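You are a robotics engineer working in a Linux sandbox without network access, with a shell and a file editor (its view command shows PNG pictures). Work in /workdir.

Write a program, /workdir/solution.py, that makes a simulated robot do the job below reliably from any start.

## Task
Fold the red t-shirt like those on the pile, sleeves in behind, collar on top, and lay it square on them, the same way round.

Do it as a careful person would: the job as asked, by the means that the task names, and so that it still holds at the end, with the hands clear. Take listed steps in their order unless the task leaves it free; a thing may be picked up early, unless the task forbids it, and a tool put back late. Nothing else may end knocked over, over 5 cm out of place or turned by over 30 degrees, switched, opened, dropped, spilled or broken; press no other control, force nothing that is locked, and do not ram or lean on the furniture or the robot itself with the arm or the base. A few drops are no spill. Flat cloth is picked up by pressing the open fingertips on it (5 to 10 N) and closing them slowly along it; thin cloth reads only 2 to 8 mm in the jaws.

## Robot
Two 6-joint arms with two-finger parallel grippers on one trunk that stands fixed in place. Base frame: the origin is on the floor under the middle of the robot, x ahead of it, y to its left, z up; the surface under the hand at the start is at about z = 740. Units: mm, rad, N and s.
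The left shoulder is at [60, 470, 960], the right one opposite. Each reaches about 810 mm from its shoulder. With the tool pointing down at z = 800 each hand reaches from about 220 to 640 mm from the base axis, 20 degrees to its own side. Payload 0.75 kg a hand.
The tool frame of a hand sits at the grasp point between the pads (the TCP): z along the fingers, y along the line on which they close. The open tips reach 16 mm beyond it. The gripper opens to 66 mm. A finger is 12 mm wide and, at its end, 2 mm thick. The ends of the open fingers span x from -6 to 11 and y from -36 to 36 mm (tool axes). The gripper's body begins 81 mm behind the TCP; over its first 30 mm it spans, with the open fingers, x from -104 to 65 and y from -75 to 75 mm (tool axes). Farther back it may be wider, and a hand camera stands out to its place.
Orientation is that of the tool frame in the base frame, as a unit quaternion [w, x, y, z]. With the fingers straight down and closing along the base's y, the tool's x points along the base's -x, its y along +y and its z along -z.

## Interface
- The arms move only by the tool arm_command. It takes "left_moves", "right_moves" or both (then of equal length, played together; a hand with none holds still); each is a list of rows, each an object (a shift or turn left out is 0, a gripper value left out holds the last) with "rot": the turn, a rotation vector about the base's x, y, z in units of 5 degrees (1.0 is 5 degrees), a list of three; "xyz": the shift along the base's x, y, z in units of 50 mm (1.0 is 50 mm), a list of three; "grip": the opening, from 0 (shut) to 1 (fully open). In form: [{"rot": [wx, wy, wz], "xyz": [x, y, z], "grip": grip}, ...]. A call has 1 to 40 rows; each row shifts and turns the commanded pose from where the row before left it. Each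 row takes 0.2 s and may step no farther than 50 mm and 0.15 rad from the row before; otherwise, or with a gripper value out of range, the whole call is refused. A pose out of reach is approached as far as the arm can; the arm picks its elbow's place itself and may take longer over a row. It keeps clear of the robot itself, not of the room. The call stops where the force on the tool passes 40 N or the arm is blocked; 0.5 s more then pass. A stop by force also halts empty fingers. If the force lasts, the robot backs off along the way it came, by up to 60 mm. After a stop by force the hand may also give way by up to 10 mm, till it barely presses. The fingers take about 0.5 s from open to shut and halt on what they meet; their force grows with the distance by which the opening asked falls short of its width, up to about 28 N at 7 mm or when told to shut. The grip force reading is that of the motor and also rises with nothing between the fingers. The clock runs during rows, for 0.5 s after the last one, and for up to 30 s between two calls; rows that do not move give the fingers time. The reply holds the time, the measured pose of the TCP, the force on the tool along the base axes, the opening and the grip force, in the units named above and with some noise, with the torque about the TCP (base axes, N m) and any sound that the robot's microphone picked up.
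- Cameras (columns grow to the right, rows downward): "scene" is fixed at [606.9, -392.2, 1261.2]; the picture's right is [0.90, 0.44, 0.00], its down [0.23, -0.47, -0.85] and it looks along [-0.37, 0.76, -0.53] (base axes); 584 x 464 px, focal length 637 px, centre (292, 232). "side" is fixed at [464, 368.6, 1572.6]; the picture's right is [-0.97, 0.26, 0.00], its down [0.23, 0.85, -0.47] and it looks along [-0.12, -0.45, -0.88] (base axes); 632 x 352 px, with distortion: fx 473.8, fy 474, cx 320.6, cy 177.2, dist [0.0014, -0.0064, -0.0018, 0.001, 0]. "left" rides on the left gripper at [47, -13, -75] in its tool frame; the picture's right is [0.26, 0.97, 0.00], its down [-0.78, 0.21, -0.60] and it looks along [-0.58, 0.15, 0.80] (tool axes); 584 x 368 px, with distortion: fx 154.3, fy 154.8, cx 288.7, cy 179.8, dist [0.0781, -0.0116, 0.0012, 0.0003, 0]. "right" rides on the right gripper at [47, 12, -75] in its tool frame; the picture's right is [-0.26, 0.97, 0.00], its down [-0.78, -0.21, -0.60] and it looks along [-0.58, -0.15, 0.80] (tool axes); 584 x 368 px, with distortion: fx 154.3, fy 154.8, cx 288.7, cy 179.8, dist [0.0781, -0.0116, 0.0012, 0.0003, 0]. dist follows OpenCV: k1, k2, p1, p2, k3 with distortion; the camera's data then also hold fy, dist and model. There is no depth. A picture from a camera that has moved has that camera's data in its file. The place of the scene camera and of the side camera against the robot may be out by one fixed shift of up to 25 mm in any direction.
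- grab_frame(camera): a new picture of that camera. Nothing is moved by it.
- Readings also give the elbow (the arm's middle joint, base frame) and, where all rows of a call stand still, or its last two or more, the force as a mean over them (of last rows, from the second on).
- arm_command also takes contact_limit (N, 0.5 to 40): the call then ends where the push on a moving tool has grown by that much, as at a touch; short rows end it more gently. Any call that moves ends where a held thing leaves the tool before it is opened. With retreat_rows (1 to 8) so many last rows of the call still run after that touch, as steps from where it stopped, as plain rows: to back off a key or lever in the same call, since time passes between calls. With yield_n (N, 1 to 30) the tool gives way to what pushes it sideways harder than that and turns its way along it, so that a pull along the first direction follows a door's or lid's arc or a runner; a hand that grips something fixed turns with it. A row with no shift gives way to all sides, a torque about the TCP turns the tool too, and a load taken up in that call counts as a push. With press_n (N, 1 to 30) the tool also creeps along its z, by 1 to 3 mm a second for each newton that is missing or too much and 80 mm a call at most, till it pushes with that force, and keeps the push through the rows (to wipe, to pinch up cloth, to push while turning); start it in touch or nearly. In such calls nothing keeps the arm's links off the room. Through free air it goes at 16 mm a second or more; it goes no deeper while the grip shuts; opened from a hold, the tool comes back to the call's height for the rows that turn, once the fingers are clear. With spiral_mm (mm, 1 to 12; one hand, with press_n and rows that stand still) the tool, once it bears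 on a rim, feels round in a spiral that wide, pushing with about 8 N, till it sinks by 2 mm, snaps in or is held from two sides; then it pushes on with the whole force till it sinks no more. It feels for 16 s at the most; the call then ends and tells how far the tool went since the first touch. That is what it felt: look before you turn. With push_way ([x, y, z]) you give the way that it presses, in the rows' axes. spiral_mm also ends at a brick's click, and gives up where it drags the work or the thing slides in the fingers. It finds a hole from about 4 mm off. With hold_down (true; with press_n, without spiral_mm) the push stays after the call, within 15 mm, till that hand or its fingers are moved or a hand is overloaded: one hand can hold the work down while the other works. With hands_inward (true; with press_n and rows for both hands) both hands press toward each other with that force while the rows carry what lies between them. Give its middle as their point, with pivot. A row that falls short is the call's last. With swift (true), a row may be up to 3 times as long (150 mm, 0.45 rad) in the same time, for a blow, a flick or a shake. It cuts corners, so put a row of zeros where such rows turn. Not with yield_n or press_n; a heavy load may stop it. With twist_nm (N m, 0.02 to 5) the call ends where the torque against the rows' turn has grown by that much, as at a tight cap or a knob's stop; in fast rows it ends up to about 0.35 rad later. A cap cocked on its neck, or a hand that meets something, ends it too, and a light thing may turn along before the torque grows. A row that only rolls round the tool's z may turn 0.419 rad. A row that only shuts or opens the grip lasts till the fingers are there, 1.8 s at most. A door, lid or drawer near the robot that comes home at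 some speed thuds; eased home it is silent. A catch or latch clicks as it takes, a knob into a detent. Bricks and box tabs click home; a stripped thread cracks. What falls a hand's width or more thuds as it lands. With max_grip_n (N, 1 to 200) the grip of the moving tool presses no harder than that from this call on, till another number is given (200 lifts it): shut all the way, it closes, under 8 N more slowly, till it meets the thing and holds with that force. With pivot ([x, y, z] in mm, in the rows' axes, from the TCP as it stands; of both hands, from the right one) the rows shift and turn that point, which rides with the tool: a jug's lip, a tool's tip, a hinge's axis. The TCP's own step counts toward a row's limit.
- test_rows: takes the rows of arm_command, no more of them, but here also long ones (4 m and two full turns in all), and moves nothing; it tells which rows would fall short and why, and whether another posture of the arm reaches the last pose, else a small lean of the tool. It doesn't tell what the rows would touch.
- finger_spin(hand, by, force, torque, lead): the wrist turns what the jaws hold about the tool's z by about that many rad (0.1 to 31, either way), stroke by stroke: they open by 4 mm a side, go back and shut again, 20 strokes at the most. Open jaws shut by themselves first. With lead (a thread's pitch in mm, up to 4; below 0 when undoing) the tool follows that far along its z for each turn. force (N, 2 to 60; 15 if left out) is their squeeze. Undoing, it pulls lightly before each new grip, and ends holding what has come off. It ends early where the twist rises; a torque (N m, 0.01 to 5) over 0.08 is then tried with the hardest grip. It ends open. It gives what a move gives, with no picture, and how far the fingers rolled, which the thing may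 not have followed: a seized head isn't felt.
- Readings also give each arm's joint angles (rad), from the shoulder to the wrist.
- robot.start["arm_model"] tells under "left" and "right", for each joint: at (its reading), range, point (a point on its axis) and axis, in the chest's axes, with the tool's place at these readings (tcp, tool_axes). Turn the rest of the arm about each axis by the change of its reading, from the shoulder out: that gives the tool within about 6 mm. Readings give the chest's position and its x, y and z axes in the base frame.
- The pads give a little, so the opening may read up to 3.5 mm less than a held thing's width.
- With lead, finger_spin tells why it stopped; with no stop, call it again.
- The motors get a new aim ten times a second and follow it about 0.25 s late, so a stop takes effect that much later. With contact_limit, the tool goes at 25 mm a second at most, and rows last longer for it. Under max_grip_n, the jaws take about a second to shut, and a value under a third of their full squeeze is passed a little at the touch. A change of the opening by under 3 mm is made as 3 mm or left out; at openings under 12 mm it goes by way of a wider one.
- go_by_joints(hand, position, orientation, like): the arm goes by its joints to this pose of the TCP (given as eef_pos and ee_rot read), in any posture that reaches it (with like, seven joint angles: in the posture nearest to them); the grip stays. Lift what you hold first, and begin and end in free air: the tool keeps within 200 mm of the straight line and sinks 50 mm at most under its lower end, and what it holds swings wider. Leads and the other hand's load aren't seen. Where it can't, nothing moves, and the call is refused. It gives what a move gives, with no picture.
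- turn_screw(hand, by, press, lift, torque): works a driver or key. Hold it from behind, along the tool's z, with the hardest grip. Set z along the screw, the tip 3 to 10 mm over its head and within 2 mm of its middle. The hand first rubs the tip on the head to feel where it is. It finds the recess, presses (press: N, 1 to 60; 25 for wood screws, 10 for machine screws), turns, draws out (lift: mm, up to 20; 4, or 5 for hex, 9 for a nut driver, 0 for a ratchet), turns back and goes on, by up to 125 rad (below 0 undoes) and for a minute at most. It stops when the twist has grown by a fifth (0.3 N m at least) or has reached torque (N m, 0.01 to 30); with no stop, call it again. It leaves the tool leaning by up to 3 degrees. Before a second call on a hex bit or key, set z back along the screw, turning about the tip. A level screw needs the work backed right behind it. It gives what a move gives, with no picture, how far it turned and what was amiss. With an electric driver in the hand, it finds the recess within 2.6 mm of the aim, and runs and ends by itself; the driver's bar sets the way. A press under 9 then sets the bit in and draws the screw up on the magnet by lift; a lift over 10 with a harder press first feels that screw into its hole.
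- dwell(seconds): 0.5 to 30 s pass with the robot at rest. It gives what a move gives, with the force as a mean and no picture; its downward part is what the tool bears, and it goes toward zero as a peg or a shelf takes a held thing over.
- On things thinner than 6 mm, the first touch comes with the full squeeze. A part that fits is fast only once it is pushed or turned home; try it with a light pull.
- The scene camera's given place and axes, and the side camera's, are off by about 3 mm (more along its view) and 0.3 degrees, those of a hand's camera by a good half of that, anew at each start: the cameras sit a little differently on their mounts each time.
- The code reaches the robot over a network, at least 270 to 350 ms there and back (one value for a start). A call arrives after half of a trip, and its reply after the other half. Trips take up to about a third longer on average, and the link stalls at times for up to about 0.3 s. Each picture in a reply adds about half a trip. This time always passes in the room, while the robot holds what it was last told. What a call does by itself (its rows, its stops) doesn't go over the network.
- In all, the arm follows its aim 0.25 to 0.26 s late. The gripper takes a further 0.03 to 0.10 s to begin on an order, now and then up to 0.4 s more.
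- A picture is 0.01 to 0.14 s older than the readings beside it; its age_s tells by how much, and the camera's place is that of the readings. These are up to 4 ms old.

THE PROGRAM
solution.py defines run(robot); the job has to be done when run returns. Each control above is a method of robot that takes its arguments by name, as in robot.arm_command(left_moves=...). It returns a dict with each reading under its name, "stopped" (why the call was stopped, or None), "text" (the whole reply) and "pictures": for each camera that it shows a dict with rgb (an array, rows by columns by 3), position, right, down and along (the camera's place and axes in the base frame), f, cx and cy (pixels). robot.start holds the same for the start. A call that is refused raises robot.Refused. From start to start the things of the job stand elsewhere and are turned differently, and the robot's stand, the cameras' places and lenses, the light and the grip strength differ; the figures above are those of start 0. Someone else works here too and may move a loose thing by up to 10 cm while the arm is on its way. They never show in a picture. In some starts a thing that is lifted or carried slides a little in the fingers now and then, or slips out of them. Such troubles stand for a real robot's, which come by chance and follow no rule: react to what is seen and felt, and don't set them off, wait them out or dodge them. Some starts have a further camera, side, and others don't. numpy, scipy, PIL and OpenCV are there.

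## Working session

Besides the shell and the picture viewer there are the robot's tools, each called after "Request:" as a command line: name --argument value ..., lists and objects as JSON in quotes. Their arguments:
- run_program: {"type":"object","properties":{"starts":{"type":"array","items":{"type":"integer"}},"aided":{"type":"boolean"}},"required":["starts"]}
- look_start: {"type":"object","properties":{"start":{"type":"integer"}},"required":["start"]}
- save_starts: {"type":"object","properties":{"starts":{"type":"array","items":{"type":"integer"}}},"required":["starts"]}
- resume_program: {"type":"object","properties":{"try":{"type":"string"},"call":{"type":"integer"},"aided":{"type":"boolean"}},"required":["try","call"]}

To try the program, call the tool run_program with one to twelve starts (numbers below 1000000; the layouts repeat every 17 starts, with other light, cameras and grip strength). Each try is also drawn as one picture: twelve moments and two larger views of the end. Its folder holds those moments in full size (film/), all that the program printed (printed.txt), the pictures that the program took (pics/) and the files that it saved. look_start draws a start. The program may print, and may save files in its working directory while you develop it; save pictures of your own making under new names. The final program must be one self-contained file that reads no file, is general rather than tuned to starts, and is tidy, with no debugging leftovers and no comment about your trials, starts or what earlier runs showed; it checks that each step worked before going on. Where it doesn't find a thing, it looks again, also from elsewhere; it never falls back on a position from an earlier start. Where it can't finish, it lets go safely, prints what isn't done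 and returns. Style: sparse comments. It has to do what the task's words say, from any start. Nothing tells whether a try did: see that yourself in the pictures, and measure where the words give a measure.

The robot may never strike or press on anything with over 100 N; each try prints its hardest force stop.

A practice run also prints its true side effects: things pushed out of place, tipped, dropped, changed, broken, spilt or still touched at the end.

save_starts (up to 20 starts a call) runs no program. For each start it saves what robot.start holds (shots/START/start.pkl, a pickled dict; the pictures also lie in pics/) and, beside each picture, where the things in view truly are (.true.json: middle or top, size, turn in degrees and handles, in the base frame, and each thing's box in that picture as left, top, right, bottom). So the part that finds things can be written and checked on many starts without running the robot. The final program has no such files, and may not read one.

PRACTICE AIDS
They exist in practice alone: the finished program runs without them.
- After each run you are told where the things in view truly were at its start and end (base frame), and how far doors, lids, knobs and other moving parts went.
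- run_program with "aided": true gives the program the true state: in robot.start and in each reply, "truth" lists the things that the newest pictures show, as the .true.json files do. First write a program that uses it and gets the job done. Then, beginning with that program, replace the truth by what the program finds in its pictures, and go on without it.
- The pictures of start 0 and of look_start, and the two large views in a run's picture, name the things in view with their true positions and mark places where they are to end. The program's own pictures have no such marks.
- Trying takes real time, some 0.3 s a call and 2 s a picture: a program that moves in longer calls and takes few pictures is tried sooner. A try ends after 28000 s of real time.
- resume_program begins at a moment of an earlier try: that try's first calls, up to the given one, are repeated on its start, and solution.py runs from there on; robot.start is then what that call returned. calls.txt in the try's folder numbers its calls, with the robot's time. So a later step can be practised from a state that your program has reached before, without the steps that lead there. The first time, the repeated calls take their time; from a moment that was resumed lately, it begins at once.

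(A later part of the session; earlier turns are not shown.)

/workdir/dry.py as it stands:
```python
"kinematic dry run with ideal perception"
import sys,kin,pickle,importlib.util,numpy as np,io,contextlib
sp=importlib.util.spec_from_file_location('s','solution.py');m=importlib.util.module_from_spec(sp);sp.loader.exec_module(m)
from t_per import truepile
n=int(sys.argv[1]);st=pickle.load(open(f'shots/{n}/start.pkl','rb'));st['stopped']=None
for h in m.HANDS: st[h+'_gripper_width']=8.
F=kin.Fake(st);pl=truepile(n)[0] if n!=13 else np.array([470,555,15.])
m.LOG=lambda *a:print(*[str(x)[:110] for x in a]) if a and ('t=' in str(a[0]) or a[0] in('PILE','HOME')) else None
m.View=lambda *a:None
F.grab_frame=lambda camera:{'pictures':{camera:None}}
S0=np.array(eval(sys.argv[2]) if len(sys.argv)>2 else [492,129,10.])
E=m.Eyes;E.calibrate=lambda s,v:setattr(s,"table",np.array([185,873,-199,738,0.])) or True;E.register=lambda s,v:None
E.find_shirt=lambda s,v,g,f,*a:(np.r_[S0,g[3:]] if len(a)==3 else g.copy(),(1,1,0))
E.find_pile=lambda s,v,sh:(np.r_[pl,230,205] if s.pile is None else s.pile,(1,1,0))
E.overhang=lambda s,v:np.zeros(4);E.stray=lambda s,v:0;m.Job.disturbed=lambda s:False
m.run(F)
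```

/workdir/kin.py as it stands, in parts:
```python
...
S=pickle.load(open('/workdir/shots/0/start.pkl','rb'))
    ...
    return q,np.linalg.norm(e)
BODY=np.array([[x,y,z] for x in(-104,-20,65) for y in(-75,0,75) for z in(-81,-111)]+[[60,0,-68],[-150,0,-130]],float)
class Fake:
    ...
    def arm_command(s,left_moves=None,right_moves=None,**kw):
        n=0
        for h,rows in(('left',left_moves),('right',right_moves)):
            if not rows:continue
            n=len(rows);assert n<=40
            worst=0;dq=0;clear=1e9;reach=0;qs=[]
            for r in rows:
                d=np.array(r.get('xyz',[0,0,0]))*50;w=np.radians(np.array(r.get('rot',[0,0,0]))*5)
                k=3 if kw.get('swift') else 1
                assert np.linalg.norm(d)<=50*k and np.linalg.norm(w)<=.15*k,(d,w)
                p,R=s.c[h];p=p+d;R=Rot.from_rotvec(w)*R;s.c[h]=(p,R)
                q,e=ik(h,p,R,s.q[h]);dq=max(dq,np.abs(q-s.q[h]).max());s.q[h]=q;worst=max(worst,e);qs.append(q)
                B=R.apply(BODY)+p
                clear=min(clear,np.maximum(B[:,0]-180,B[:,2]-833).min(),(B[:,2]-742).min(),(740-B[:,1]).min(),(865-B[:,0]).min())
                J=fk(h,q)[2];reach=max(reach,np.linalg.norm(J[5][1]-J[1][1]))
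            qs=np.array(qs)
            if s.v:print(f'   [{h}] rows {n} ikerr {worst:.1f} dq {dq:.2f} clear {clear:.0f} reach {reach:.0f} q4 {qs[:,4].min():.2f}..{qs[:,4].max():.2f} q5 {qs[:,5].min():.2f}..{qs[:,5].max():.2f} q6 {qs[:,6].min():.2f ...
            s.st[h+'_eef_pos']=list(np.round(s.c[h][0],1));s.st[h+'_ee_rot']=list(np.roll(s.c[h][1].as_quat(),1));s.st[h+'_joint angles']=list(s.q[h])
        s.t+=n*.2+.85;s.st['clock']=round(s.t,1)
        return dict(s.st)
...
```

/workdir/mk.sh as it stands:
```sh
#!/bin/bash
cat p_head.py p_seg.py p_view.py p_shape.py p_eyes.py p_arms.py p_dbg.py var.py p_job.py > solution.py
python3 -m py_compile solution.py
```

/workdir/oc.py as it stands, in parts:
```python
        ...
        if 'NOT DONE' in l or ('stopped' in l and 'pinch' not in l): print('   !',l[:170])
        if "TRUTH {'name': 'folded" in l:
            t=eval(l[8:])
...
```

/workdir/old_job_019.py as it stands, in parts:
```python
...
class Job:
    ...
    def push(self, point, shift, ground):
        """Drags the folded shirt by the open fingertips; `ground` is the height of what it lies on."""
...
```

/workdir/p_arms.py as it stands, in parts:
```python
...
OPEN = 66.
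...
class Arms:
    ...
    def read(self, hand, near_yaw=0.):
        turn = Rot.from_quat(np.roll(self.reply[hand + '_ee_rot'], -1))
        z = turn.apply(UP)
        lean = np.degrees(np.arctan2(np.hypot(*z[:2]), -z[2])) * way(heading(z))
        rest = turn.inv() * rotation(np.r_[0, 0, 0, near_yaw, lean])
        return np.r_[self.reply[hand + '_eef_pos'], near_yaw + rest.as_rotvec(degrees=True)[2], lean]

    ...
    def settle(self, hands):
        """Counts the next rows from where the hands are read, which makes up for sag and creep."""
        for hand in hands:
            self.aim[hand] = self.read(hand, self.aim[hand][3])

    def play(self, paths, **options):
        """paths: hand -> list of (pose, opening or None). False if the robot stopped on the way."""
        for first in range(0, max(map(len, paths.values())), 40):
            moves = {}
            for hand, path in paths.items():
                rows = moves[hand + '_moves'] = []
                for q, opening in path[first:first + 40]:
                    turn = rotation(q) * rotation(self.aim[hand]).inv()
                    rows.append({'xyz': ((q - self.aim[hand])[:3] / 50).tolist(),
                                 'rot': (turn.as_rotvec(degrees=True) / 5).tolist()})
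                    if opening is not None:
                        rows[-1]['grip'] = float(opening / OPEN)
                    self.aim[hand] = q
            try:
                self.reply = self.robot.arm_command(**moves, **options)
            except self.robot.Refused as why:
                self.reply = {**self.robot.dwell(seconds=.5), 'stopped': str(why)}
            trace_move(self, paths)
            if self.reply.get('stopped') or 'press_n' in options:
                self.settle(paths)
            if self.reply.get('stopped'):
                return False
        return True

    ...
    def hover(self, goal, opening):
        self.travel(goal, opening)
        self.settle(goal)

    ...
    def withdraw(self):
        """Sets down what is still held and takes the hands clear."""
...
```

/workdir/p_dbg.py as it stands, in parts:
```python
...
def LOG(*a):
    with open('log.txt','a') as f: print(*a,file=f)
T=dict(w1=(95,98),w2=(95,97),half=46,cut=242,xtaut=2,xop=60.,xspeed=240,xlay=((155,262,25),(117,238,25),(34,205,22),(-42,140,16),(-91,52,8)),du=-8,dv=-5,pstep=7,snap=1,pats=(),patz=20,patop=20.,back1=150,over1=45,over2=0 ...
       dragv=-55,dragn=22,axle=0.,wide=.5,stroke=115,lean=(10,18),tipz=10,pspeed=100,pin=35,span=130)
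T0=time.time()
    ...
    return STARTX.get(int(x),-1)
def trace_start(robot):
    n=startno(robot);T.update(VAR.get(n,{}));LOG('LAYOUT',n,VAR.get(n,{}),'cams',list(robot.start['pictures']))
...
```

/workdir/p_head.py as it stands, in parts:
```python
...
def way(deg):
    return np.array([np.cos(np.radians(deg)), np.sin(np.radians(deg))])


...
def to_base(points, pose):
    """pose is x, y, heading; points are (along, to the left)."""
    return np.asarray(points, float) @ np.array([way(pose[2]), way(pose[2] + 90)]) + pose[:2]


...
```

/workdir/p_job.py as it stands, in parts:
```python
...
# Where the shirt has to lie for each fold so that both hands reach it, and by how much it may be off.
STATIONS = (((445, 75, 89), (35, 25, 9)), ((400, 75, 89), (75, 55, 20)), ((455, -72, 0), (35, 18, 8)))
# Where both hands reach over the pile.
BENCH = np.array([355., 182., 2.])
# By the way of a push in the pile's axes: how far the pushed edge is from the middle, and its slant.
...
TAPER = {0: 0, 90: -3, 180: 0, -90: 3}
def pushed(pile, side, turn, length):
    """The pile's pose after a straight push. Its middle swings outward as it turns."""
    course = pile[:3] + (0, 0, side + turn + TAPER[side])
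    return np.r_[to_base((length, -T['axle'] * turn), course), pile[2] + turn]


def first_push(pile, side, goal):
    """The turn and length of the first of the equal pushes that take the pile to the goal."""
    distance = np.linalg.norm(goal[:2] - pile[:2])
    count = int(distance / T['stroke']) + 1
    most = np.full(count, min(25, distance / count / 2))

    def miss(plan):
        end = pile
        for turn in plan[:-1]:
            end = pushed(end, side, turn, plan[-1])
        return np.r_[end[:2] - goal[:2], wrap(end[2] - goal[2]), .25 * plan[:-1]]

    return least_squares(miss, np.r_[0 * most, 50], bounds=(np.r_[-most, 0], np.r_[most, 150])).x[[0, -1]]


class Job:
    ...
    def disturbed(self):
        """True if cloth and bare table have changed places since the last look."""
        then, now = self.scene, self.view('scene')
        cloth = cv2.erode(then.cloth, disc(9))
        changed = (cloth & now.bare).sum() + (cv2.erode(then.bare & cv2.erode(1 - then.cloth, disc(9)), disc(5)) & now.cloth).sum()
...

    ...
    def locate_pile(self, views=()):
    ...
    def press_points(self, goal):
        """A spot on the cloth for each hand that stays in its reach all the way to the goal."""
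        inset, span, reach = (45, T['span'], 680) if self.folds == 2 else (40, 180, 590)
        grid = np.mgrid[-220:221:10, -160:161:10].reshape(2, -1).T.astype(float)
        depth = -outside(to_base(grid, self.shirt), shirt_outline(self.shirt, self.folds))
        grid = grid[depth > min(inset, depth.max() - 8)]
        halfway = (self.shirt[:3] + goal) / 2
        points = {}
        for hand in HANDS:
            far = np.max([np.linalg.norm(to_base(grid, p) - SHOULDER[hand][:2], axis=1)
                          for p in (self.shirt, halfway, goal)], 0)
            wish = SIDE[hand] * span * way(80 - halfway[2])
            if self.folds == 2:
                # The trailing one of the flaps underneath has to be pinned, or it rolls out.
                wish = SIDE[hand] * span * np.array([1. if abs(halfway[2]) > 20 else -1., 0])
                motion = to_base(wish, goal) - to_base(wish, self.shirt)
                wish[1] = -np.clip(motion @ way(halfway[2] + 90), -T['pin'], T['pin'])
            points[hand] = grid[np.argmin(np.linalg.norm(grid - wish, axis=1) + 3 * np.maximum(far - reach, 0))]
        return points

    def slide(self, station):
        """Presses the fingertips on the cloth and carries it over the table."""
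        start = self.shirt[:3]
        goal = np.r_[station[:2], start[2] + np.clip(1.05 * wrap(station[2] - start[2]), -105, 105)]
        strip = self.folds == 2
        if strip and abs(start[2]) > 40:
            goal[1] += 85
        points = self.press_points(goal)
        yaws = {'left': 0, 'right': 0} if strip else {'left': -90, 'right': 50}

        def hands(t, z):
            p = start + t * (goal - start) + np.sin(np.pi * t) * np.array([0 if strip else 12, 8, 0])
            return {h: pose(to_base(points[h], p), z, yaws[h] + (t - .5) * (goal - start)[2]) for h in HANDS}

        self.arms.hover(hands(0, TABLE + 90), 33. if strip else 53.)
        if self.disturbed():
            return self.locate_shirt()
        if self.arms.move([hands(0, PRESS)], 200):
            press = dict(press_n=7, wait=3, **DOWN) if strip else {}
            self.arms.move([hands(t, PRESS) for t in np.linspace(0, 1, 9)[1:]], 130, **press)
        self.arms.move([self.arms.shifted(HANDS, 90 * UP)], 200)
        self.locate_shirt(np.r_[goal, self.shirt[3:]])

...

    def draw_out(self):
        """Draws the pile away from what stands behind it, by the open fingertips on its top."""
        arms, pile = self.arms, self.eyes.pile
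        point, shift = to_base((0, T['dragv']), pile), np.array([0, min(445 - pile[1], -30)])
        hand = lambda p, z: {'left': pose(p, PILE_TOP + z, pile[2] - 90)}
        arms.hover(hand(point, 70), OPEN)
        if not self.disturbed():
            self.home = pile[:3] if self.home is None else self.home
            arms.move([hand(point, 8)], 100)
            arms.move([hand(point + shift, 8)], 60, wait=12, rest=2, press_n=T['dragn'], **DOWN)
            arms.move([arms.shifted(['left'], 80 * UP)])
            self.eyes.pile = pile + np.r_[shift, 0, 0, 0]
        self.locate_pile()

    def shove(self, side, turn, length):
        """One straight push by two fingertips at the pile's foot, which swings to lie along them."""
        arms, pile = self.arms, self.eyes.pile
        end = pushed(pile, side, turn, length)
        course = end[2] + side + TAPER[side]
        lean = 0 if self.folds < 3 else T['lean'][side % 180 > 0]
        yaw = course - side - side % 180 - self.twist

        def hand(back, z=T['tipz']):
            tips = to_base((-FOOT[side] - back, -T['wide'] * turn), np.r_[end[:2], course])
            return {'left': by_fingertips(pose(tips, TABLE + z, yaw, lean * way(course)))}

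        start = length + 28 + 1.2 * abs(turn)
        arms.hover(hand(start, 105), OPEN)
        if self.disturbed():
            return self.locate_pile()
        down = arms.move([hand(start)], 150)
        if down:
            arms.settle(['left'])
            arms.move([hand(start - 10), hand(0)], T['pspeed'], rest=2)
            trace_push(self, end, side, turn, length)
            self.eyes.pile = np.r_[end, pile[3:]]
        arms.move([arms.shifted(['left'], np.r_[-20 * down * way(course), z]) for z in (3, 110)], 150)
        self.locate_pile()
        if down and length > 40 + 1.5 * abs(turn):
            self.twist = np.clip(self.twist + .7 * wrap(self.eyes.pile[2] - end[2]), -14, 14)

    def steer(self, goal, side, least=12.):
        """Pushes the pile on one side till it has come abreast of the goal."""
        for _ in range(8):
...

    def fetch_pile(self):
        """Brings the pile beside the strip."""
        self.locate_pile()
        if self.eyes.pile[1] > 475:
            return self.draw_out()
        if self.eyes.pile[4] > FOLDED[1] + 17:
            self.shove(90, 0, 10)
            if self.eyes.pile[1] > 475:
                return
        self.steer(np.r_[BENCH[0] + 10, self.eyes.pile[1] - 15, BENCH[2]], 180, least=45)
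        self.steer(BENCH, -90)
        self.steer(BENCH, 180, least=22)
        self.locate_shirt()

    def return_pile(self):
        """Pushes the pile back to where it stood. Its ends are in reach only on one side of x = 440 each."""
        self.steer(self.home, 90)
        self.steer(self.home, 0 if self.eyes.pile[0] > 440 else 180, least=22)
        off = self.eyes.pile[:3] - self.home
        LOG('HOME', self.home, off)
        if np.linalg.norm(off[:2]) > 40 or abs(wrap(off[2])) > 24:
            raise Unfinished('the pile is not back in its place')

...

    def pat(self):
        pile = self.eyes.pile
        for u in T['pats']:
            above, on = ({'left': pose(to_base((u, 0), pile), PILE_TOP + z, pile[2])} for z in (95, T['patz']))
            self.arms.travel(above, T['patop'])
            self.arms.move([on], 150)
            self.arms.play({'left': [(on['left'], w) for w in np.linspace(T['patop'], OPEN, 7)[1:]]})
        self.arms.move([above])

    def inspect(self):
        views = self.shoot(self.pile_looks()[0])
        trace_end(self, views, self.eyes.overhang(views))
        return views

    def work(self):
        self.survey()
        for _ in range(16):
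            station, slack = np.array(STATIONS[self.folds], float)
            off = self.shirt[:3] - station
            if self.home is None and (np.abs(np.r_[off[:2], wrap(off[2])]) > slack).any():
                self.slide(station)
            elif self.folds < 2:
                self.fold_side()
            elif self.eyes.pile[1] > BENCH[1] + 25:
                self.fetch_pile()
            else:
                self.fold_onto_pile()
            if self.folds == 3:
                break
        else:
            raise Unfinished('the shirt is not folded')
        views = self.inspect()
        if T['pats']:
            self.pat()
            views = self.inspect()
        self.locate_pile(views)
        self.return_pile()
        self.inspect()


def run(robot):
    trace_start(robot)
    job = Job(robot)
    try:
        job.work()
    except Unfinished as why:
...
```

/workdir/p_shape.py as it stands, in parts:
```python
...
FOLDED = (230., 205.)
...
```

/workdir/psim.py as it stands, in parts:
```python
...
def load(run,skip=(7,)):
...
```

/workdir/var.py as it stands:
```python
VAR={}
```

View /workdir/v/a.png

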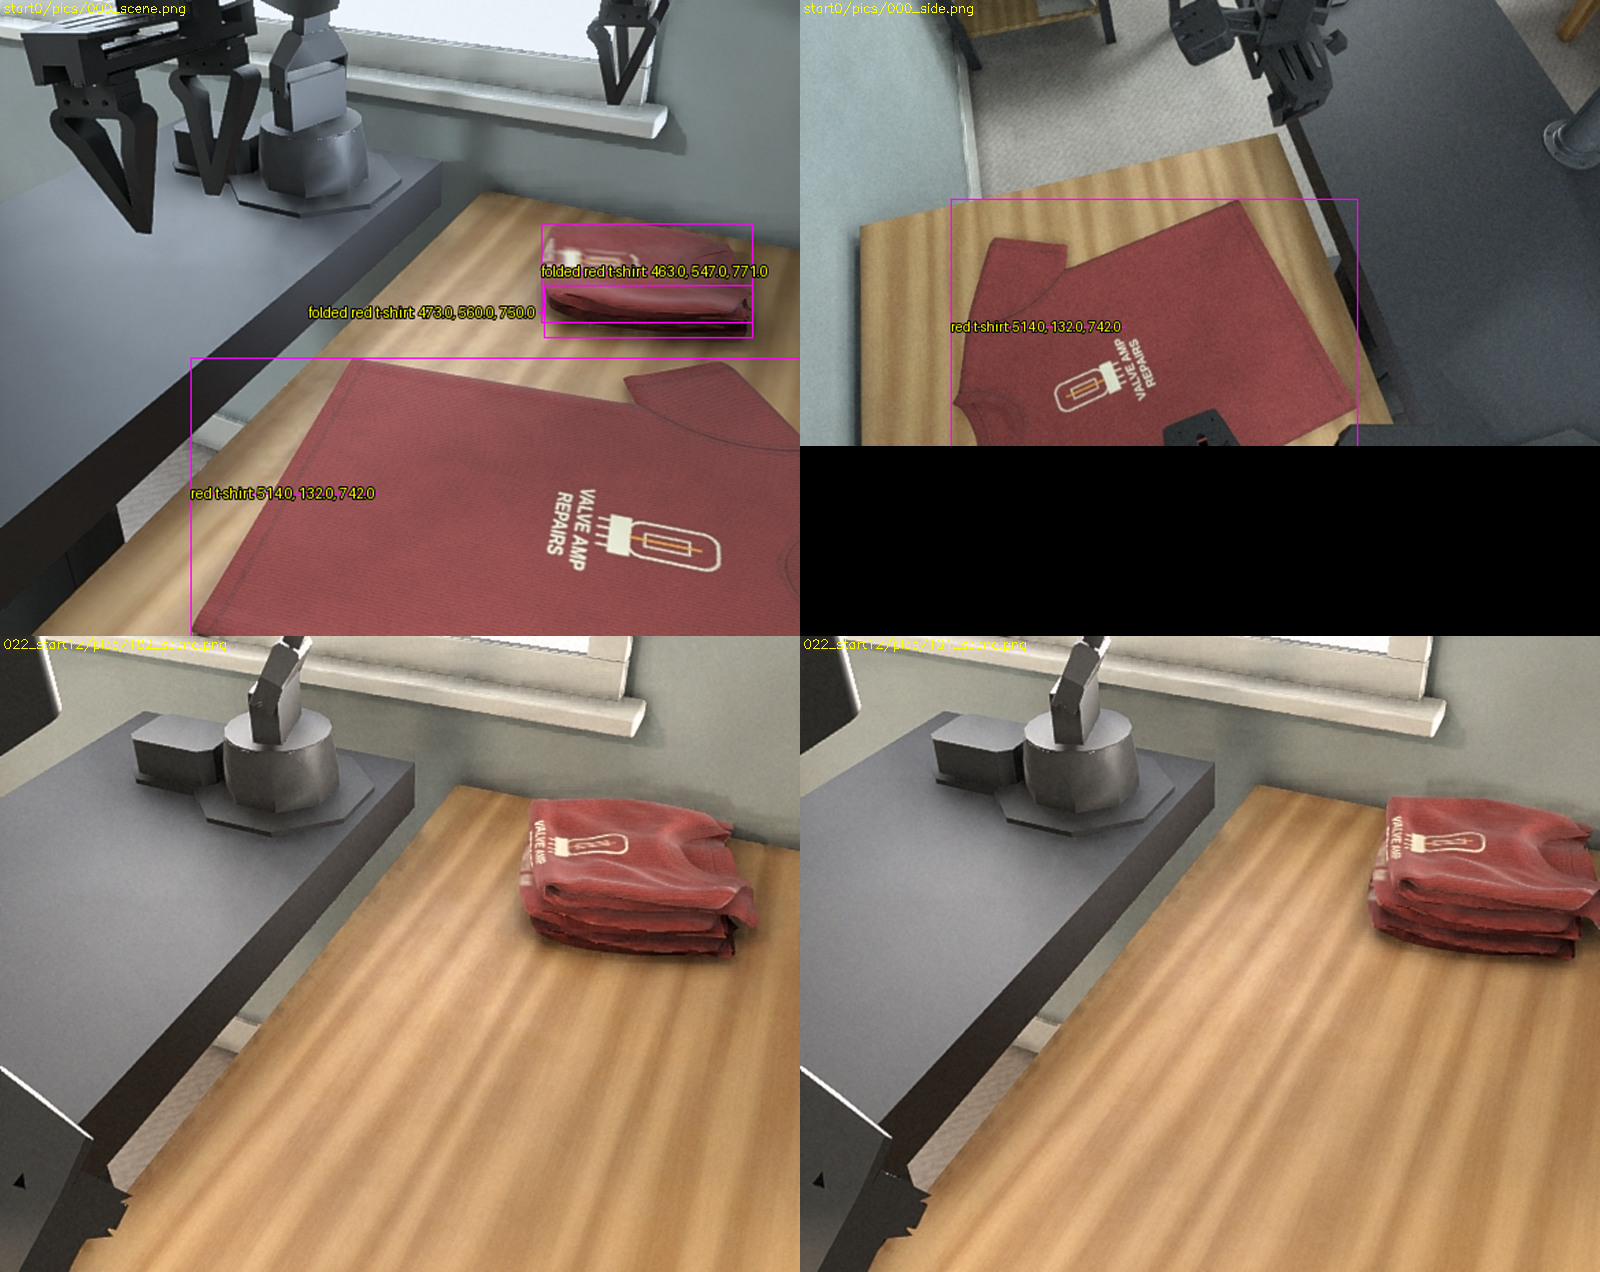

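```bash
cd /workdir && python3 - <<'E'
s=open('kin.py').read()
s=s.replace("BODY=np.array([[x,y,z] for x in(-104,-20,65) for y in(-75,0,75) for z in(-81,-111)]+[[60,0,-68],[-150,0,-130]],float)","BODY=np.array([[x,s*y,z] for x,y in((-104,38),(-30,75),(30,75),(65,30)) for s in(-1,1) for z in(-81,-111)]+[[60,0,-68],[-150,0,-130]],float)")
open('kin.py','w').write(s)
s=open('p_job.py').read()
s=s.replace("""        self.steer(self.home, 90)
        self.steer(self.home, 0 if self.eyes.pile[0] > 440 else 180, least=22)
""","""        self.steer(np.r_[to_base((min(465 - self.home[0], 0), 0), self.home), self.home[2]], 90)
        self.steer(self.home, 0 if self.eyes.pile[0] > 435 else 180, least=20)
""").replace("min(25, distance / count / 2)","min(21, distance / count / 2)").replace("length + 28 + 1.2 * abs(turn)","length + 26 + 1.1 * abs(turn)")
s=s.replace('''    """The pile's pose after a straight push. Its middle swings outward as it turns."""
    course = pile[:3] + (0, 0, side + turn + TAPER[side])
    return np.r_[to_base((length, -T['axle'] * turn), course), pile[2] + turn]
''','''    """The pile's pose after a straight push."""
    return np.r_[pile[:2] + length * way(pile[2] + turn + side + TAPER[side]), pile[2] + turn]
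''')
open('p_job.py','w').write(s)
E
./mk.sh; python3 psim2.py | tail -12 | head -3; for n in 0 1 2 5 12 14 16 6 15; do echo == $n; python3 dry.py $n > /tmp/d.txt;  grep -A1 '!!!!' /tmp/d.txt; grep 'HOME\|NOT' /tmp/d.txt; grep -o 'q5 [-0-9.]*' /tmp/d.txt | sort | head -1; done
```

```text
mean [ 2.2 -5.  -1.8  0.3  0.8 -3.3  3.9  4.5] 
sd [ 6.8  4.2  4.2 11.4  6.   4.2  0.8  0.7] 
max [19.4 13.2 15.4 24.5 17.  11.5  5.   7. ]
== 0
   [left] rows 6 ikerr 0.0 dq 0.05 clear 10 reach 537 q4 -0.23..-0.22 q5 1.29..1.47 q6 -0.74..-0.69 !!!!
  shove        t=204.4 real=1  | l [280.   33.7 765.2] e[-0.1 -0.  -0. ] Fz 0.0 w 8.0 0.1
   [left] rows 12 ikerr 0.0 dq 0.08 clear 12 reach 527 q4 -0.32..-0.23 q5 0.98..1.27 q6 -0.82..-0.70 !!!!
  shove        t=207.6 real=1  | l [338.7 169.4 765.3] e[ 0.1 -0.   0.1] Fz 0.0 w 8.0 0.1
HOME [463. 547.  18.] [-1.6 -0.2 -7.7]
q5 0.29..0.29
== 1
HOME [402. 564.  12.] [-0.3 -0.  -1.3]
q5 0.35..0.35
== 2
HOME [375. 581.   7.] [-0.1 -0.  -0.6]
q5 0.29..0.85
== 5
   [left] rows 6 ikerr 0.0 dq 0.05 clear 10 reach 538 q4 -0.23..-0.22 q5 1.29..1.47 q6 -0.74..-0.69 !!!!
  shove        t=219.4 real=1  | l [280.4  33.5 765.2] e[ 0. -0. -0.] Fz -0.5 w 8.0 0.2
--
   [left] rows 6 ikerr 0.0 dq 0.06 clear 9 reach 431 q4 -0.36..-0.31 q5 0.92..1.14 q6 -0.97..-0.88 !!!!
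  shove        t=233.3 real=2  | l [297.3 148.2 765.2] e[-0. -0. -0.] Fz -0.5 w 8.0 0.2
   [left] rows 11 ikerr 0.0 dq 0.05 clear 12 reach 421 q4 -0.46..-0.36 q5 0.76..0.92 q6 -1.09..-0.89 !!!!
  shove        t=236.3 real=2  | l [377.6 259.8 765.2] e[ 0.1 -0.  -0. ] Fz -0.5 w 8.0 0.2
HOME [503. 555.  20.] [-0.   0.1 -0.7]
q5 0.21..0.34
== 12
   [left] rows 6 ikerr 0.0 dq 0.05 clear 10 reach 538 q4 -0.23..-0.22 q5 1.29..1.47 q6 -0.74..-0.69 !!!!
  shove        t=219.4 real=1  | l [280.3  33.6 765.2] e[-0.1  0.1 -0. ] Fz 0.6 w 8.0 0.1
HOME [533. 557.   9.] [ 0.  -0.1 -0.1]
q5 0.20..0.60
== 14
HOME [491. 593.   2.] [ 0.  -0.  -0.1]
q5 0.26..0.63
== 16
HOME [500. 564.  -4.] [-0.  -0.  -0.1]
q5 0.27..0.64
== 6
HOME [401. 537.  19.] [-0.3 -0.1 -1.7]
q5 0.42..0.43
== 15
HOME [448. 546.  10.] [-0.5 -0.  -2.2]
q5 0.29..0.29
```

```bash
cd /workdir && for n in 2 5 12 15; do echo == $n; python3 dry.py $n > /tmp/d.txt;  grep -A1 'q5 0\.[0-2]\|q5 0.3[0-4]' /tmp/d.txt | grep -v '^--' | cut -c1-125; done
```

```text
== 2
   [left] rows 10 ikerr 0.0 dq 0.19 clear 30 reach 461 q4 0.20..0.70 q5 0.29..0.85 q6 1.71..2.09 
   [right] rows 10 ikerr 0.0 dq 0.14 clear 35 reach 590 q4 -0.23..-0.00 q5 0.54..1.01 q6 2.63..2.80 
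   [left] rows 3 ikerr 0.0 dq 0.00 clear 30 reach 244 q4 0.69..0.70 q5 0.30..0.30 q6 1.71..1.72 
   [right] rows 3 ikerr 0.0 dq 0.00 clear 35 reach 549 q4 -0.00..-0.00 q5 0.80..0.80 q6 2.79..2.79 
   [left] rows 4 ikerr 0.0 dq 0.16 clear 38 reach 268 q4 0.36..0.62 q5 0.33..0.56 q6 1.80..2.09 
   [right] rows 4 ikerr 0.0 dq 0.07 clear 38 reach 560 q4 -0.00..-0.00 q5 0.82..0.97 q6 2.79..2.79 
== 5
   [left] rows 10 ikerr 0.0 dq 0.19 clear 28 reach 460 q4 0.19..0.69 q5 0.29..0.85 q6 1.73..2.11 
   [right] rows 10 ikerr 0.0 dq 0.14 clear 36 reach 591 q4 -0.21..0.00 q5 0.55..1.00 q6 2.62..2.80 
   [left] rows 3 ikerr 0.0 dq 0.00 clear 29 reach 243 q4 0.68..0.69 q5 0.29..0.29 q6 1.74..1.74 
   [right] rows 3 ikerr 0.0 dq 0.00 clear 36 reach 548 q4 0.00..0.00 q5 0.79..0.80 q6 2.78..2.78 
   [left] rows 4 ikerr 0.0 dq 0.16 clear 38 reach 268 q4 0.35..0.61 q5 0.32..0.56 q6 1.82..2.11 
   [right] rows 4 ikerr 0.0 dq 0.07 clear 38 reach 560 q4 0.00..0.00 q5 0.82..0.97 q6 2.78..2.79 
   [left] rows 6 ikerr 0.0 dq 0.11 clear 47 reach 241 q4 -0.27..-0.10 q5 0.21..0.61 q6 0.40..0.59 
  shove        t=275.8 real=2  | l [315.8 484.2 765.7] e[-0.1  0.1 -0.1] Fz -0.5 w 8.0 0.2
   [left] rows 8 ikerr 0.0 dq 0.07 clear 52 reach 298 q4 -0.26..-0.13 q5 0.21..0.34 q6 0.36..0.57 
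  shove        t=278.3 real=2  | l [388.8 509.7 765.8] e[0. 0. 0.] Fz -0.5 w 8.0 0.2
   [left] rows 7 ikerr 0.0 dq 0.10 clear 81 reach 300 q4 -0.14..-0.07 q5 0.33..0.72 q6 0.31..0.38 
  shove        t=280.5 real=2  | l [369.9 503.  875.8] e[-0.  -0.1  0. ] Fz -0.5 w 8.0 0.2
== 12
   [left] rows 10 ikerr 0.0 dq 0.19 clear 28 reach 460 q4 0.19..0.69 q5 0.29..0.85 q6 1.73..2.11 
   [right] rows 10 ikerr 0.0 dq 0.14 clear 36 reach 591 q4 -0.22..0.00 q5 0.55..1.00 q6 2.62..2.80 
   [left] rows 3 ikerr 0.0 dq 0.00 clear 29 reach 243 q4 0.68..0.69 q5 0.29..0.29 q6 1.74..1.74 
   [right] rows 3 ikerr 0.0 dq 0.00 clear 36 reach 548 q4 0.00..0.00 q5 0.79..0.80 q6 2.78..2.78 
   [left] rows 4 ikerr 0.0 dq 0.16 clear 38 reach 268 q4 0.35..0.61 q5 0.32..0.56 q6 1.82..2.11 
   [right] rows 4 ikerr 0.0 dq 0.07 clear 38 reach 560 q4 0.00..0.00 q5 0.82..0.97 q6 2.78..2.79 
   [left] rows 6 ikerr 0.0 dq 0.11 clear 49 reach 244 q4 0.02..0.04 q5 0.20..0.60 q6 -0.09..-0.06 
  shove        t=275.4 real=2  | l [315.5 521.5 765.7] e[ 0.  -0.  -0.1] Fz 0.6 w 8.0 0.1
   [left] rows 9 ikerr 0.0 dq 0.07 clear 53 reach 324 q4 0.02..0.04 q5 0.21..0.38 q6 -0.09..-0.05 
  shove        t=278.1 real=2  | l [411.9 536.6 765.8] e[-0. -0.  0.] Fz 0.6 w 8.0 0.1
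== 15
   [left] rows 10 ikerr 0.0 dq 0.19 clear 29 reach 461 q4 0.19..0.69 q5 0.29..0.85 q6 1.73..2.10 
   [right] rows 10 ikerr 0.0 dq 0.14 clear 35 reach 591 q4 -0.22..0.00 q5 0.54..1.00 q6 2.63..2.80 
   [left] rows 3 ikerr 0.0 dq 0.00 clear 29 reach 243 q4 0.69..0.69 q5 0.29..0.29 q6 1.73..1.73 
   [right] rows 3 ikerr 0.0 dq 0.00 clear 35 reach 549 q4 0.00..0.00 q5 0.80..0.80 q6 2.79..2.79 
   [left] rows 4 ikerr 0.0 dq 0.16 clear 38 reach 268 q4 0.35..0.61 q5 0.32..0.56 q6 1.81..2.10 
   [right] rows 4 ikerr 0.0 dq 0.07 clear 38 reach 560 q4 0.00..0.00 q5 0.82..0.97 q6 2.79..2.79 
```

```bash
cd /workdir && python3 - <<'E'
s=open('p_job.py').read()
s=s.replace("BENCH = np.array([355., 182., 2.])","BENCH = np.array([362., 182., 2.])")
s=s.replace('''    def draw_out(self):''','''    def approach_pile(self, above):
        """False if the pile has been moved meanwhile."""
        self.arms.hover(above, OPEN)
        if self.disturbed():
            return False
        if self.home is None:
            self.home = self.eyes.pile[:3]
        return True

    def draw_out(self):''')
s=s.replace('''        arms.hover(hand(point, 70), OPEN)
        if not self.disturbed():
            self.home = pile[:3] if self.home is None else self.home
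''','''        if self.approach_pile(hand(point, 70)):
''')
s=s.replace('''        arms.hover(hand(start, 105), OPEN)
        if self.disturbed():
''','''        if not self.approach_pile(hand(start, 105)):
''')
s=s.replace('''        if self.eyes.pile[1] > 475:
            return self.draw_out()
        if self.eyes.pile[4] > FOLDED[1] + 17:
            self.shove(90, 0, 10)
            if self.eyes.pile[1] > 475:
                return
''','''        if self.eyes.pile[1] > 475:
            self.draw_out()
            # If the top shirt has slid on the lower one, it is pushed back over it.
            if self.eyes.pile[4] > FOLDED[1] + 15:
                self.shove(90, 0, 5)
            if self.eyes.pile[1] > 475:
                return
''')
s=s.replace('''        self.steer(np.r_[to_base((min(465''','''        if self.home is None:
            return
        self.locate_pile()
        self.steer(np.r_[to_base((min(465''')
a=s.index("    def pat(self):");b=s.index("    def inspect(self):")
s=s[:a]+s[b:]
a=s.index("        views = self.inspect()\n        if T['pats']")
s=s[:a]+'''        self.inspect()


def run(robot):
    trace_start(robot)
    job = Job(robot)
    for step in (job.work, job.return_pile, job.inspect):
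        try:
            step()
        except Unfinished as why:
            job.arms.withdraw()
            print('Not done:', why)
            LOG('NOT DONE', why)
'''
open('p_job.py','w').write(s)
s=open('p_arms.py').read()
s=s.replace('''            if self.reply.get('stopped') or 'press_n' in options:
                self.settle(paths)
            if self.reply.get('stopped'):
                return False
''','''            failed = self.reply.get('stopped') or any(np.hypot(*(self.read(h) - self.aim[h])[:2]) > 50 for h in paths)
            if failed or 'press_n' in options:
                self.settle(paths)
            if failed:
                return False
''')
open('p_arms.py','w').write(s)
s=open('p_dbg.py').read()
s=s.replace("lean=(10,18)","lean=(7,18)")
open('p_dbg.py','w').write(s)
s=open('oc.py').read()
s=s.replace("""if "TRUTH {'name': 'folded" in l:""","""if l.startswith('HOME'): print('  ',l)
        if "TRUTH {'name': 'folded" in l:""")
open('oc.py','w').write(s)
E
./mk.sh; grep -h ' e\[' runs/022_start*/log.txt | python3 -c "
import sys,re,numpy as np
for l in sys.stdin:
    for e in re.findall(r' e\[([^]]*)\]',l):
        e=np.array(e.split(),float)
        if np.hypot(*e[:2])>28: print(l[:200])
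"; for n in 0 12; do python3 dry.py $n | grep '!!!!\|HOME\|NOT'; done; python3 dry.py 3 | grep -B1 'slide' | cut -c1-200
```

```text
  fold_onto_pile t=230.0 real=1581  | l [371.3 230.5 973.3] e[116.4 -32.6 139.3] Fz 1.6 w 7.0 5.5 | r [381.9 134.6 986.6] e[151.3 -35.7 152.6] Fz -4.6 w 7.4 7.9

  fold_onto_pile t=230.0 real=1581  | l [371.3 230.5 973.3] e[116.4 -32.6 139.3] Fz 1.6 w 7.0 5.5 | r [381.9 134.6 986.6] e[151.3 -35.7 152.6] Fz -4.6 w 7.4 7.9

  let_go       t=231.7 real=1628  | l [369.  233.3 971.3] e[114.1 -29.8 136.3] Fz -2.2 w 26.1 0.0 | r [388.7 130.6 987.1] e[158.1 -39.7 152.1] Fz -1.1 w 26.3 0.1

  let_go       t=231.7 real=1628  | l [369.  233.3 971.3] e[114.1 -29.8 136.3] Fz -2.2 w 26.1 0.0 | r [388.7 130.6 987.1] e[158.1 -39.7 152.1] Fz -1.1 w 26.3 0.1

  let_go       t=233.1 real=1639  | l [ 368.7  233.4 1026.4] e[113.8 -29.7 121.4] Fz -3.6 w 26.1 0.0 | r [ 387.6  130.8 1041.6] e[157.  -39.5 136.6] Fz -0.8 w 26.3 0.0

  let_go       t=233.1 real=1639  | l [ 368.7  233.4 1026.4] e[113.8 -29.7 121.4] Fz -3.6 w 26.1 0.0 | r [ 387.6  130.8 1041.6] e[157.  -39.5 136.6] Fz -0.8 w 26.3 0.0

  shoot        t=236.7 real=1644  | l [ 391.6  206.9 1172.8] e[90.8 -1.7  7.8] Fz -5.1 w 26.1 0.0 | r [ 472.2  -76.8 1157.9] e[ 72.2 173.2  27.9] Fz -2.5 w 26.3 0.2

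  shoot        t=236.7 real=1644  | l [ 391.6  206.9 1172.8] e[90.8 -1.7  7.8] Fz -5.1 w 26.1 0.0 | r [ 472.2  -76.8 1157.9] e[ 72.2 173.2  27.9] Fz -2.5 w 26.3 0.2

  hover        t=242.4 real=1656  | l [411.7  45.5 865.6] e[90.1  0.4  5.4] Fz -0.5 w 66.1 0.1

  fold_onto_pile t=243.4 real=1724  | l [280.8 248.9 873. ] e[23.1 -1.3 39. ] Fz 2.3 w 6.5 5.5 | r [271.7 148.5 886.2] e[29.  -6.9 52.2] Fz 1.6 w 7.2 9.0

  let_go       t=245.1 real=1761  | l [278.8 249.3 870.8] e[21.1 -0.9 35.8] Fz 2.4 w 25.6 0.0 | r [271.8 147.5 879.6] e[29.1 -7.9 44.6] Fz 0.0 w 26.3 0.0

  let_go       t=246.8 real=1762  | l [274.  252.7 926.2] e[16.3  2.5 21.2] Fz -3.9 w 25.6 0.1 | r [272.  146.9 947.9] e[29.3 -8.5 42.9] Fz -1.4 w 26.3 0.1

  shoot        t=253.7 real=1768  | l [ 332.3  202.9 1194.6] e[22.2 -0.7 29.6] Fz -7.9 w 0.0 22.6 | r [ 430.4 -254.4 1179. ] e[30.4 -4.4 49. ] Fz -6.3 w 0.0 21.3

  fold_onto_pile t=304.3 real=1830  | l [409.9 211.6 988.8] e[155.5 -50.1 154.8] Fz 1.6 w 6.9 8.3 | r [406.4 119.8 999.3] e[179.1 -49.9 165.3] Fz -4.3 w 6.9 6.8 stops so far: 1, the hardest at 43 N

  fold_onto_pile t=304.3 real=1830  | l [409.9 211.6 988.8] e[155.5 -50.1 154.8] Fz 1.6 w 6.9 8.3 | r [406.4 119.8 999.3] e[179.1 -49.9 165.3] Fz -4.3 w 6.9 6.8 stops so far: 1, the hardest at 43 N

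  let_go       t=306.6 real=1866  | l [408.  216.1 985.4] e[153.6 -45.6 150.4] Fz -0.6 w 25.6 0.1 | r [413.7 116.1 996.1] e[186.4 -53.6 161.1] Fz 0.1 w 25.6 0.0 stops so far: 1, the hardest at 43 N

  let_go       t=306.6 real=1866  | l [408.  216.1 985.4] e[153.6 -45.6 150.4] Fz -0.6 w 25.6 0.1 | r [413.7 116.1 996.1] e[186.4 -53.6 161.1] Fz 0.1 w 25.6 0.0 stops so far: 1, the hardest at 43 N

  let_go       t=308.3 real=1876  | l [ 408.2  216.2 1042.2] e[153.8 -45.5 137.2] Fz -2.7 w 25.6 0.0 | r [ 414.3  114.9 1052.6] e[187.  -54.8 147.6] Fz -0.7 w 25.6 0.0 stops so far: 1, the hardest at 
  let_go       t=308.3 real=1876  | l [ 408.2  216.2 1042.2] e[153.8 -45.5 137.2] Fz -2.7 w 25.6 0.0 | r [ 414.3  114.9 1052.6] e[187.  -54.8 147.6] Fz -0.7 w 25.6 0.0 stops so far: 1, the hardest at 
  shoot        t=311.9 real=1881  | l [ 429.9  190.7 1178.8] e[131.8 -14.3  13.8] Fz -6.7 w 25.6 0.0 | r [ 493.1  -75.7 1157.5] e[ 93.1 174.3  27.5] Fz -1.2 w 25.6 0.0 stops so far: 1, the hardest at 
  shoot        t=311.9 real=1881  | l [ 429.9  190.7 1178.8] e[131.8 -14.3  13.8] Fz -6.7 w 25.6 0.0 | r [ 493.1  -75.7 1157.5] e[ 93.1 174.3  27.5] Fz -1.2 w 25.6 0.0 stops so far: 1, the hardest at 
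  hover        t=317.9 real=1891  | l [455.7  26.3 869.9] e[128.6 -12.5   9.7] Fz -1.3 w 65.7 0.1 stops so far: 1, the hardest at 43 N

  withdraw     t=383.1 real=2145  | l [ 453.5  465.6 1161.3] e[ 2.8  0.9 -3.7] Fz -3.6 w 0.0 24.2 | r [ 495.1  -76.  1152.4] e[ 95.1 174.   22.4] Fz -0.6 w 25.6 0.1 stops so far: 1, the hardest at 43 
  fold_onto_pile t=233.5 real=1823  | l [375.1 229.6 967.1] e[118.8 -27.9 133.1] Fz 1.0 w 6.8 11.0 | r [370.2 130.2 972.2] e[135.4 -33.7 138.2] Fz -2.5 w 4.0 33.3

  fold_onto_pile t=233.5 real=1823  | l [375.1 229.6 967.1] e[118.8 -27.9 133.1] Fz 1.0 w 6.8 11.0 | r [370.2 130.2 972.2] e[135.4 -33.7 138.2] Fz -2.5 w 4.0 33.3

  let_go       t=235.5 real=1860  | l [372.3 230.5 966.3] e[116.  -27.  131.3] Fz -1.9 w 25.9 0.0 | r [369.9 130.5 975.4] e[135.1 -33.4 140.4] Fz 0.3 w 25.9 0.0

  let_go       t=235.5 real=1860  | l [372.3 230.5 966.3] e[116.  -27.  131.3] Fz -1.9 w 25.9 0.0 | r [369.9 130.5 975.4] e[135.1 -33.4 140.4] Fz 0.3 w 25.9 0.0

  let_go       t=237.0 real=1872  | l [ 373.   230.4 1023.9] e[116.7 -27.1 118.9] Fz -3.2 w 25.9 0.0 | r [ 369.4  129.8 1028.3] e[134.6 -34.1 123.3] Fz -0.9 w 25.9 0.1

  let_go       t=237.0 real=1872  | l [ 373.   230.4 1023.9] e[116.7 -27.1 118.9] Fz -3.2 w 25.9 0.0 | r [ 369.4  129.8 1028.3] e[134.6 -34.1 123.3] Fz -0.9 w 25.9 0.1

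  shoot        t=241.5 real=1877  | l [ 403.7  200.3 1191.5] e[99.5 -5.  26.5] Fz -3.5 w 0.0 25.7 | r [ 461.7 -100.7 1161. ] e[ 61.7 149.3  31. ] Fz -0.3 w 0.0 25.3

  shoot        t=241.5 real=1877  | l [ 403.7  200.3 1191.5] e[99.5 -5.  26.5] Fz -3.5 w 0.0 25.7 | r [ 461.7 -100.7 1161. ] e[ 61.7 149.3  31. ] Fz -0.3 w 0.0 25.3

  pat          t=246.9 real=1888  | l [497.6 170.5 904.6] e[95.2 -4.1 27.6] Fz 1.8 w 20.2 0.1

  pat          t=248.7 real=1890  | l [497.3 170.8 832.3] e[94.9 -3.8 30.3] Fz 2.6 w 20.2 0.2

  pat          t=250.9 real=1902  | l [497.1 171.2 831. ] e[94.7 -3.4 29. ] Fz 1.3 w 65.9 0.0

  pat          t=252.8 real=1918  | l [434.9 186.7 889.9] e[95.8 -2.5 12.9] Fz -0.6 w 20.2 0.0

  pat          t=254.6 real=1927  | l [435.3 184.8 834. ] e[96.2 -4.4 32. ] Fz 2.7 w 20.2 0.0

  pat          t=256.6 real=1954  | l [435.  185.1 832.4] e[95.9 -4.1 30.4] Fz 3.0 w 65.9 0.1

  pat          t=258.4 real=1970  | l [362.6 202.3 895.1] e[96.6 -3.7 18.1] Fz -2.5 w 20.2 0.0

  pat          t=260.3 real=1986  | l [362.2 200.2 834.3] e[96.2 -5.8 32.3] Fz 3.3 w 20.2 0.1

  pat          t=268.3 real=2090  | l [362.4 200.6 831.9] e[96.4 -5.4 29.9] Fz 2.2 w 65.5 0.1

  pat          t=270.0 real=2112  | l [358.  203.3 891.2] e[92.  -2.7 14.2] Fz -4.3 w 65.9 0.1

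  shoot        t=274.0 real=2124  | l [ 402.   197.  1192.2] e[97.8 -8.3 27.2] Fz -6.5 w 0.0 25.4 | r [ 463.1 -101.5 1158.4] e[ 63.1 148.5  28.4] Fz 0.2 w 0.0 25.1

  shoot        t=274.0 real=2124  | l [ 402.   197.  1192.2] e[97.8 -8.3 27.2] Fz -6.5 w 0.0 25.4 | r [ 463.1 -101.5 1158.4] e[ 63.1 148.5  28.4] Fz 0.2 w 0.0 25.1

  hover        t=279.5 real=2135  | l [412.7  44.9 885.5] e[94.5 -1.8 25.3] Fz -1.2 w 65.9 0.0

  shove        t=245.5 real=1205 stopped in row 5 (left hand): the force on the tool passed its limit at 40 N (the readings are from after the stop); the commanded pose is now the measured one | l [35
  fold_onto_pile t=213.1 real=1567  | l [287.9 250.2 877.8] e[26.7 -4.4 43.8] Fz 4.1 w 6.6 10.3 | r [287.3 152.1 903.4] e[42.7 -7.9 69.4] Fz -3.8 w 6.2 17.5

  let_go       t=214.9 real=1617  | l [285.4 250.4 875.3] e[24.2 -4.2 40.3] Fz 2.0 w 25.4 0.1 | r [290.7 150.9 906.8] e[46.1 -9.1 71.8] Fz -0.1 w 26.1 0.1

  let_go       t=216.4 real=1620  | l [282.2 252.7 924.8] e[21.  -1.9 19.8] Fz -3.0 w 25.4 0.1 | r [292.1 152.2 958. ] e[47.5 -7.8 53. ] Fz 0.2 w 26.1 0.1

  shoot        t=223.3 real=1627  | l [ 335.5  201.5 1190. ] e[22.9 -5.1 25. ] Fz -2.4 w 0.0 26.1 | r [ 452.1 -258.9 1191.1] e[52.1 -8.9 61.1] Fz 2.7 w 0.0 24.1

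HOME [463. 547.  18.] [-1.4 -0.2 -6.3]
HOME [533. 557.   9.] [ 0.  -0.1 -0.1]
   [right] rows 4 ikerr 0.0 dq 0.06 clear 78 reach 583 q4 0.00..0.00 q5 1.26..1.40 q6 0.93..0.93 
  slide        t=12.6 real=0  | l [610.7 261.7 752. ] e[-0.1  0.1  0. ] Fz -0.2 w 8.0 0.0 | r [335.   40.4 752
--
   [right] rows 15 ikerr 0.0 dq 0.17 clear 78 reach 591 q4 -0.00..0.00 q5 1.10..1.33 q6 -0.90..0.89 
  slide        t=16.5 real=0  | l [327.9 209.2 752. ] e[-0.  0.  0.] Fz -0.2 w 8.0 0.0 | r [513.7 -91.7 752. ]
--
   [right] rows 5 ikerr 0.0 dq 0.05 clear 85 reach 590 q4 -0.00..-0.00 q5 1.34..1.44 q6 -0.90..-0.90 
  slide        t=18.3 real=0  | l [327.9 209.2 842. ] e[-0.  0.  0.] Fz -0.2 w 8.0 0.0 | r [513.7 -91.7 842. ]
--
   [right] rows 4 ikerr 0.0 dq 0.06 clear 78 reach 570 q4 0.00..0.00 q5 1.19..1.33 q6 -0.03..-0.03 
  slide        t=66.5 real=1  | l [353.4 200.  752. ] e[-0. -0.  0.] Fz -0.2 w 8.0 0.0 | r [446.7 -55.5 752. ]
--
   [right] rows 19 ikerr 0.0 dq 0.16 clear 66 reach 567 q4 0.00..0.00 q5 0.95..1.19 q6 -0.03..1.90 
  slide        t=71.1 real=1  | l [587.8  42.4 752. ] e[-0.   0.1  0. ] Fz -0.2 w 8.0 0.0 | r [322.2 -16.3 752
--
   [right] rows 5 ikerr 0.0 dq 0.06 clear 66 reach 530 q4 0.00..0.00 q5 1.04..1.21 q6 1.90..1.90 
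  slide        t=73.0 real=1  | l [587.8  42.4 842. ] e[0. 0. 0.] Fz -0.2 w 8.0 0.0 | r [322.2 -16.3 842. ] e[
--
   [right] rows 4 ikerr 0.0 dq 0.06 clear 48 reach 590 q4 0.00..0.00 q5 0.81..0.93 q6 0.82..0.82 
  slide        t=84.1 real=1  | l [327.8  53.4 752. ] e[-0.1 -0.   0. ] Fz -0.2 w 8.0 0.0 | r [544.7   5.7 752
--
   [right] rows 9 ikerr 0.0 dq 0.08 clear 48 reach 590 q4 0.00..0.00 q5 0.81..1.12 q6 0.64..0.82 
  slide        t=86.8 real=1  | l [324.8 -42.5 752. ] e[-0.1  0.   0. ] Fz -0.2 w 8.0 0.0 | r [545.  -71.7 752
--
   [right] rows 5 ikerr 0.0 dq 0.05 clear 75 reach 591 q4 0.00..0.00 q5 1.13..1.27 q6 0.64..0.64 
  slide        t=88.6 real=1  | l [324.8 -42.5 842. ] e[0. 0. 0.] Fz -0.2 w 8.0 0.0 | r [545.  -71.7 842. ] e[
```

```bash
cd /workdir && python3 - <<'E'
s=open('p_job.py').read()
s=s.replace("goal[1] += 85","goal[1] += T['hand']").replace("(45, T['span'], 680)","(45, T['span'], T['sreach'])")
s=s.replace("yaws = {'left': 0, 'right': 0} if strip","yaws = {'left': 0, 'right': 0 if abs(start[2]) > 40 else 45} if strip")
s=s.replace("((455, -72, 0), (35, 18, 8))","((450, -70, 0), (35, 18, 8))")
open('p_job.py','w').write(s)
s=open('p_dbg.py').read()
s=s.replace("pin=35,span=130","pin=35,span=130,hand=0,sreach=700")
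a=s.index("STARTX=");b=s.index("def trace_start")
s=s[:a]+'''HOMES=[(463,547),(402,564),(375,581),(411,574),(417,566),(503,555),(401,537),(450,574),(398,556),(388,559),(410,538),(417,552),(533,557),(486,548),(491,593),(448,546),(500,564)]
def startno(robot):
    for t in robot.start.get('truth') or []:
        if t['name'].startswith('folded') and t['centre'][2]>762: return int(np.argmin(np.linalg.norm(np.array(HOMES)-t['centre'][:2],axis=1)))
    return -1
'''+s[b:]
open('p_dbg.py','w').write(s)
open('var.py','w').write('VAR={n:dict(hand=40,sreach=690) for n in (4,5,7,10,14)}\n')
E
./mk.sh; python3 dry.py 3 | grep -B2 'slide' | grep -v '^--' | cut -c1-200 | tail -9;  python3 dry.py 3 | grep '!!!!'
```

```text
   [left] rows 4 ikerr 0.0 dq 0.08 clear 78 reach 418 q4 0.00..0.00 q5 0.72..0.90 q6 1.66..1.66 
   [right] rows 4 ikerr 0.0 dq 0.06 clear 78 reach 570 q4 0.00..0.00 q5 1.19..1.33 q6 -0.03..-0.03 
  slide        t=66.5 real=1  | l [345.1 169.6 752. ] e[0.1 0.1 0. ] Fz -0.2 w 8.0 0.0 | r [446.7 -55.5 752. ]
   [left] rows 19 ikerr 6.0 dq 0.20 clear 33 reach 591 q4 0.00..0.00 q5 0.69..1.23 q6 -0.06..1.66 !!!!
   [right] rows 19 ikerr 0.0 dq 0.16 clear 61 reach 567 q4 0.00..0.00 q5 0.80..1.19 q6 -0.03..1.81 
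  slide        t=71.1 real=1  | l [553.8 -28.2 752. ] e[0.1 0.1 0. ] Fz -0.2 w 8.0 0.0 | r [317.2 -99.3 752. ]
   [left] rows 5 ikerr 0.0 dq 0.05 clear 40 reach 592 q4 0.00..0.00 q5 0.69..0.84 q6 -0.06..-0.06 
   [right] rows 5 ikerr 0.0 dq 0.07 clear 61 reach 458 q4 0.00..0.00 q5 0.83..1.03 q6 1.81..1.81 
  slide        t=73.0 real=1  | l [553.8 -28.2 842. ] e[0. 0. 0.] Fz -0.2 w 8.0 0.0 | r [317.2 -99.3 842. ] e[
   [left] rows 19 ikerr 6.0 dq 0.20 clear 33 reach 591 q4 0.00..0.00 q5 0.69..1.23 q6 -0.06..1.66 !!!!
```

```bash
cd /workdir && sed -i 's/s.q\[h\]=q;worst=max(worst,e);qs.append(q)/s.q[h]=q;worst=max(worst,e);qs.append(q)\n                if e>1: print("      short",p.round(),R.apply([0,0,1]).round(2),q.round(2),round(e,1))/' kin.py && python3 dry.py 3 | grep short; python3 -c "
import pickle;S=pickle.load(open('/workdir/shots/0/start.pkl','rb'));print(S['arm_model']['left']['range'])"
```

```text
      short [554. -28. 752.] [ 0.4 -0.4 -0.8] [ 0.8  1.2  0.   0.6  0.   0.7 -0.1] 6.0
[[-3.05433, 3.05433], [-1.81514, 1.22173], [0.0, 0.0], [0.03491, 3.10669], [-3.05433, 3.05433], [-1.8326, 2.19911], [-3.05433, 3.05433]]
```

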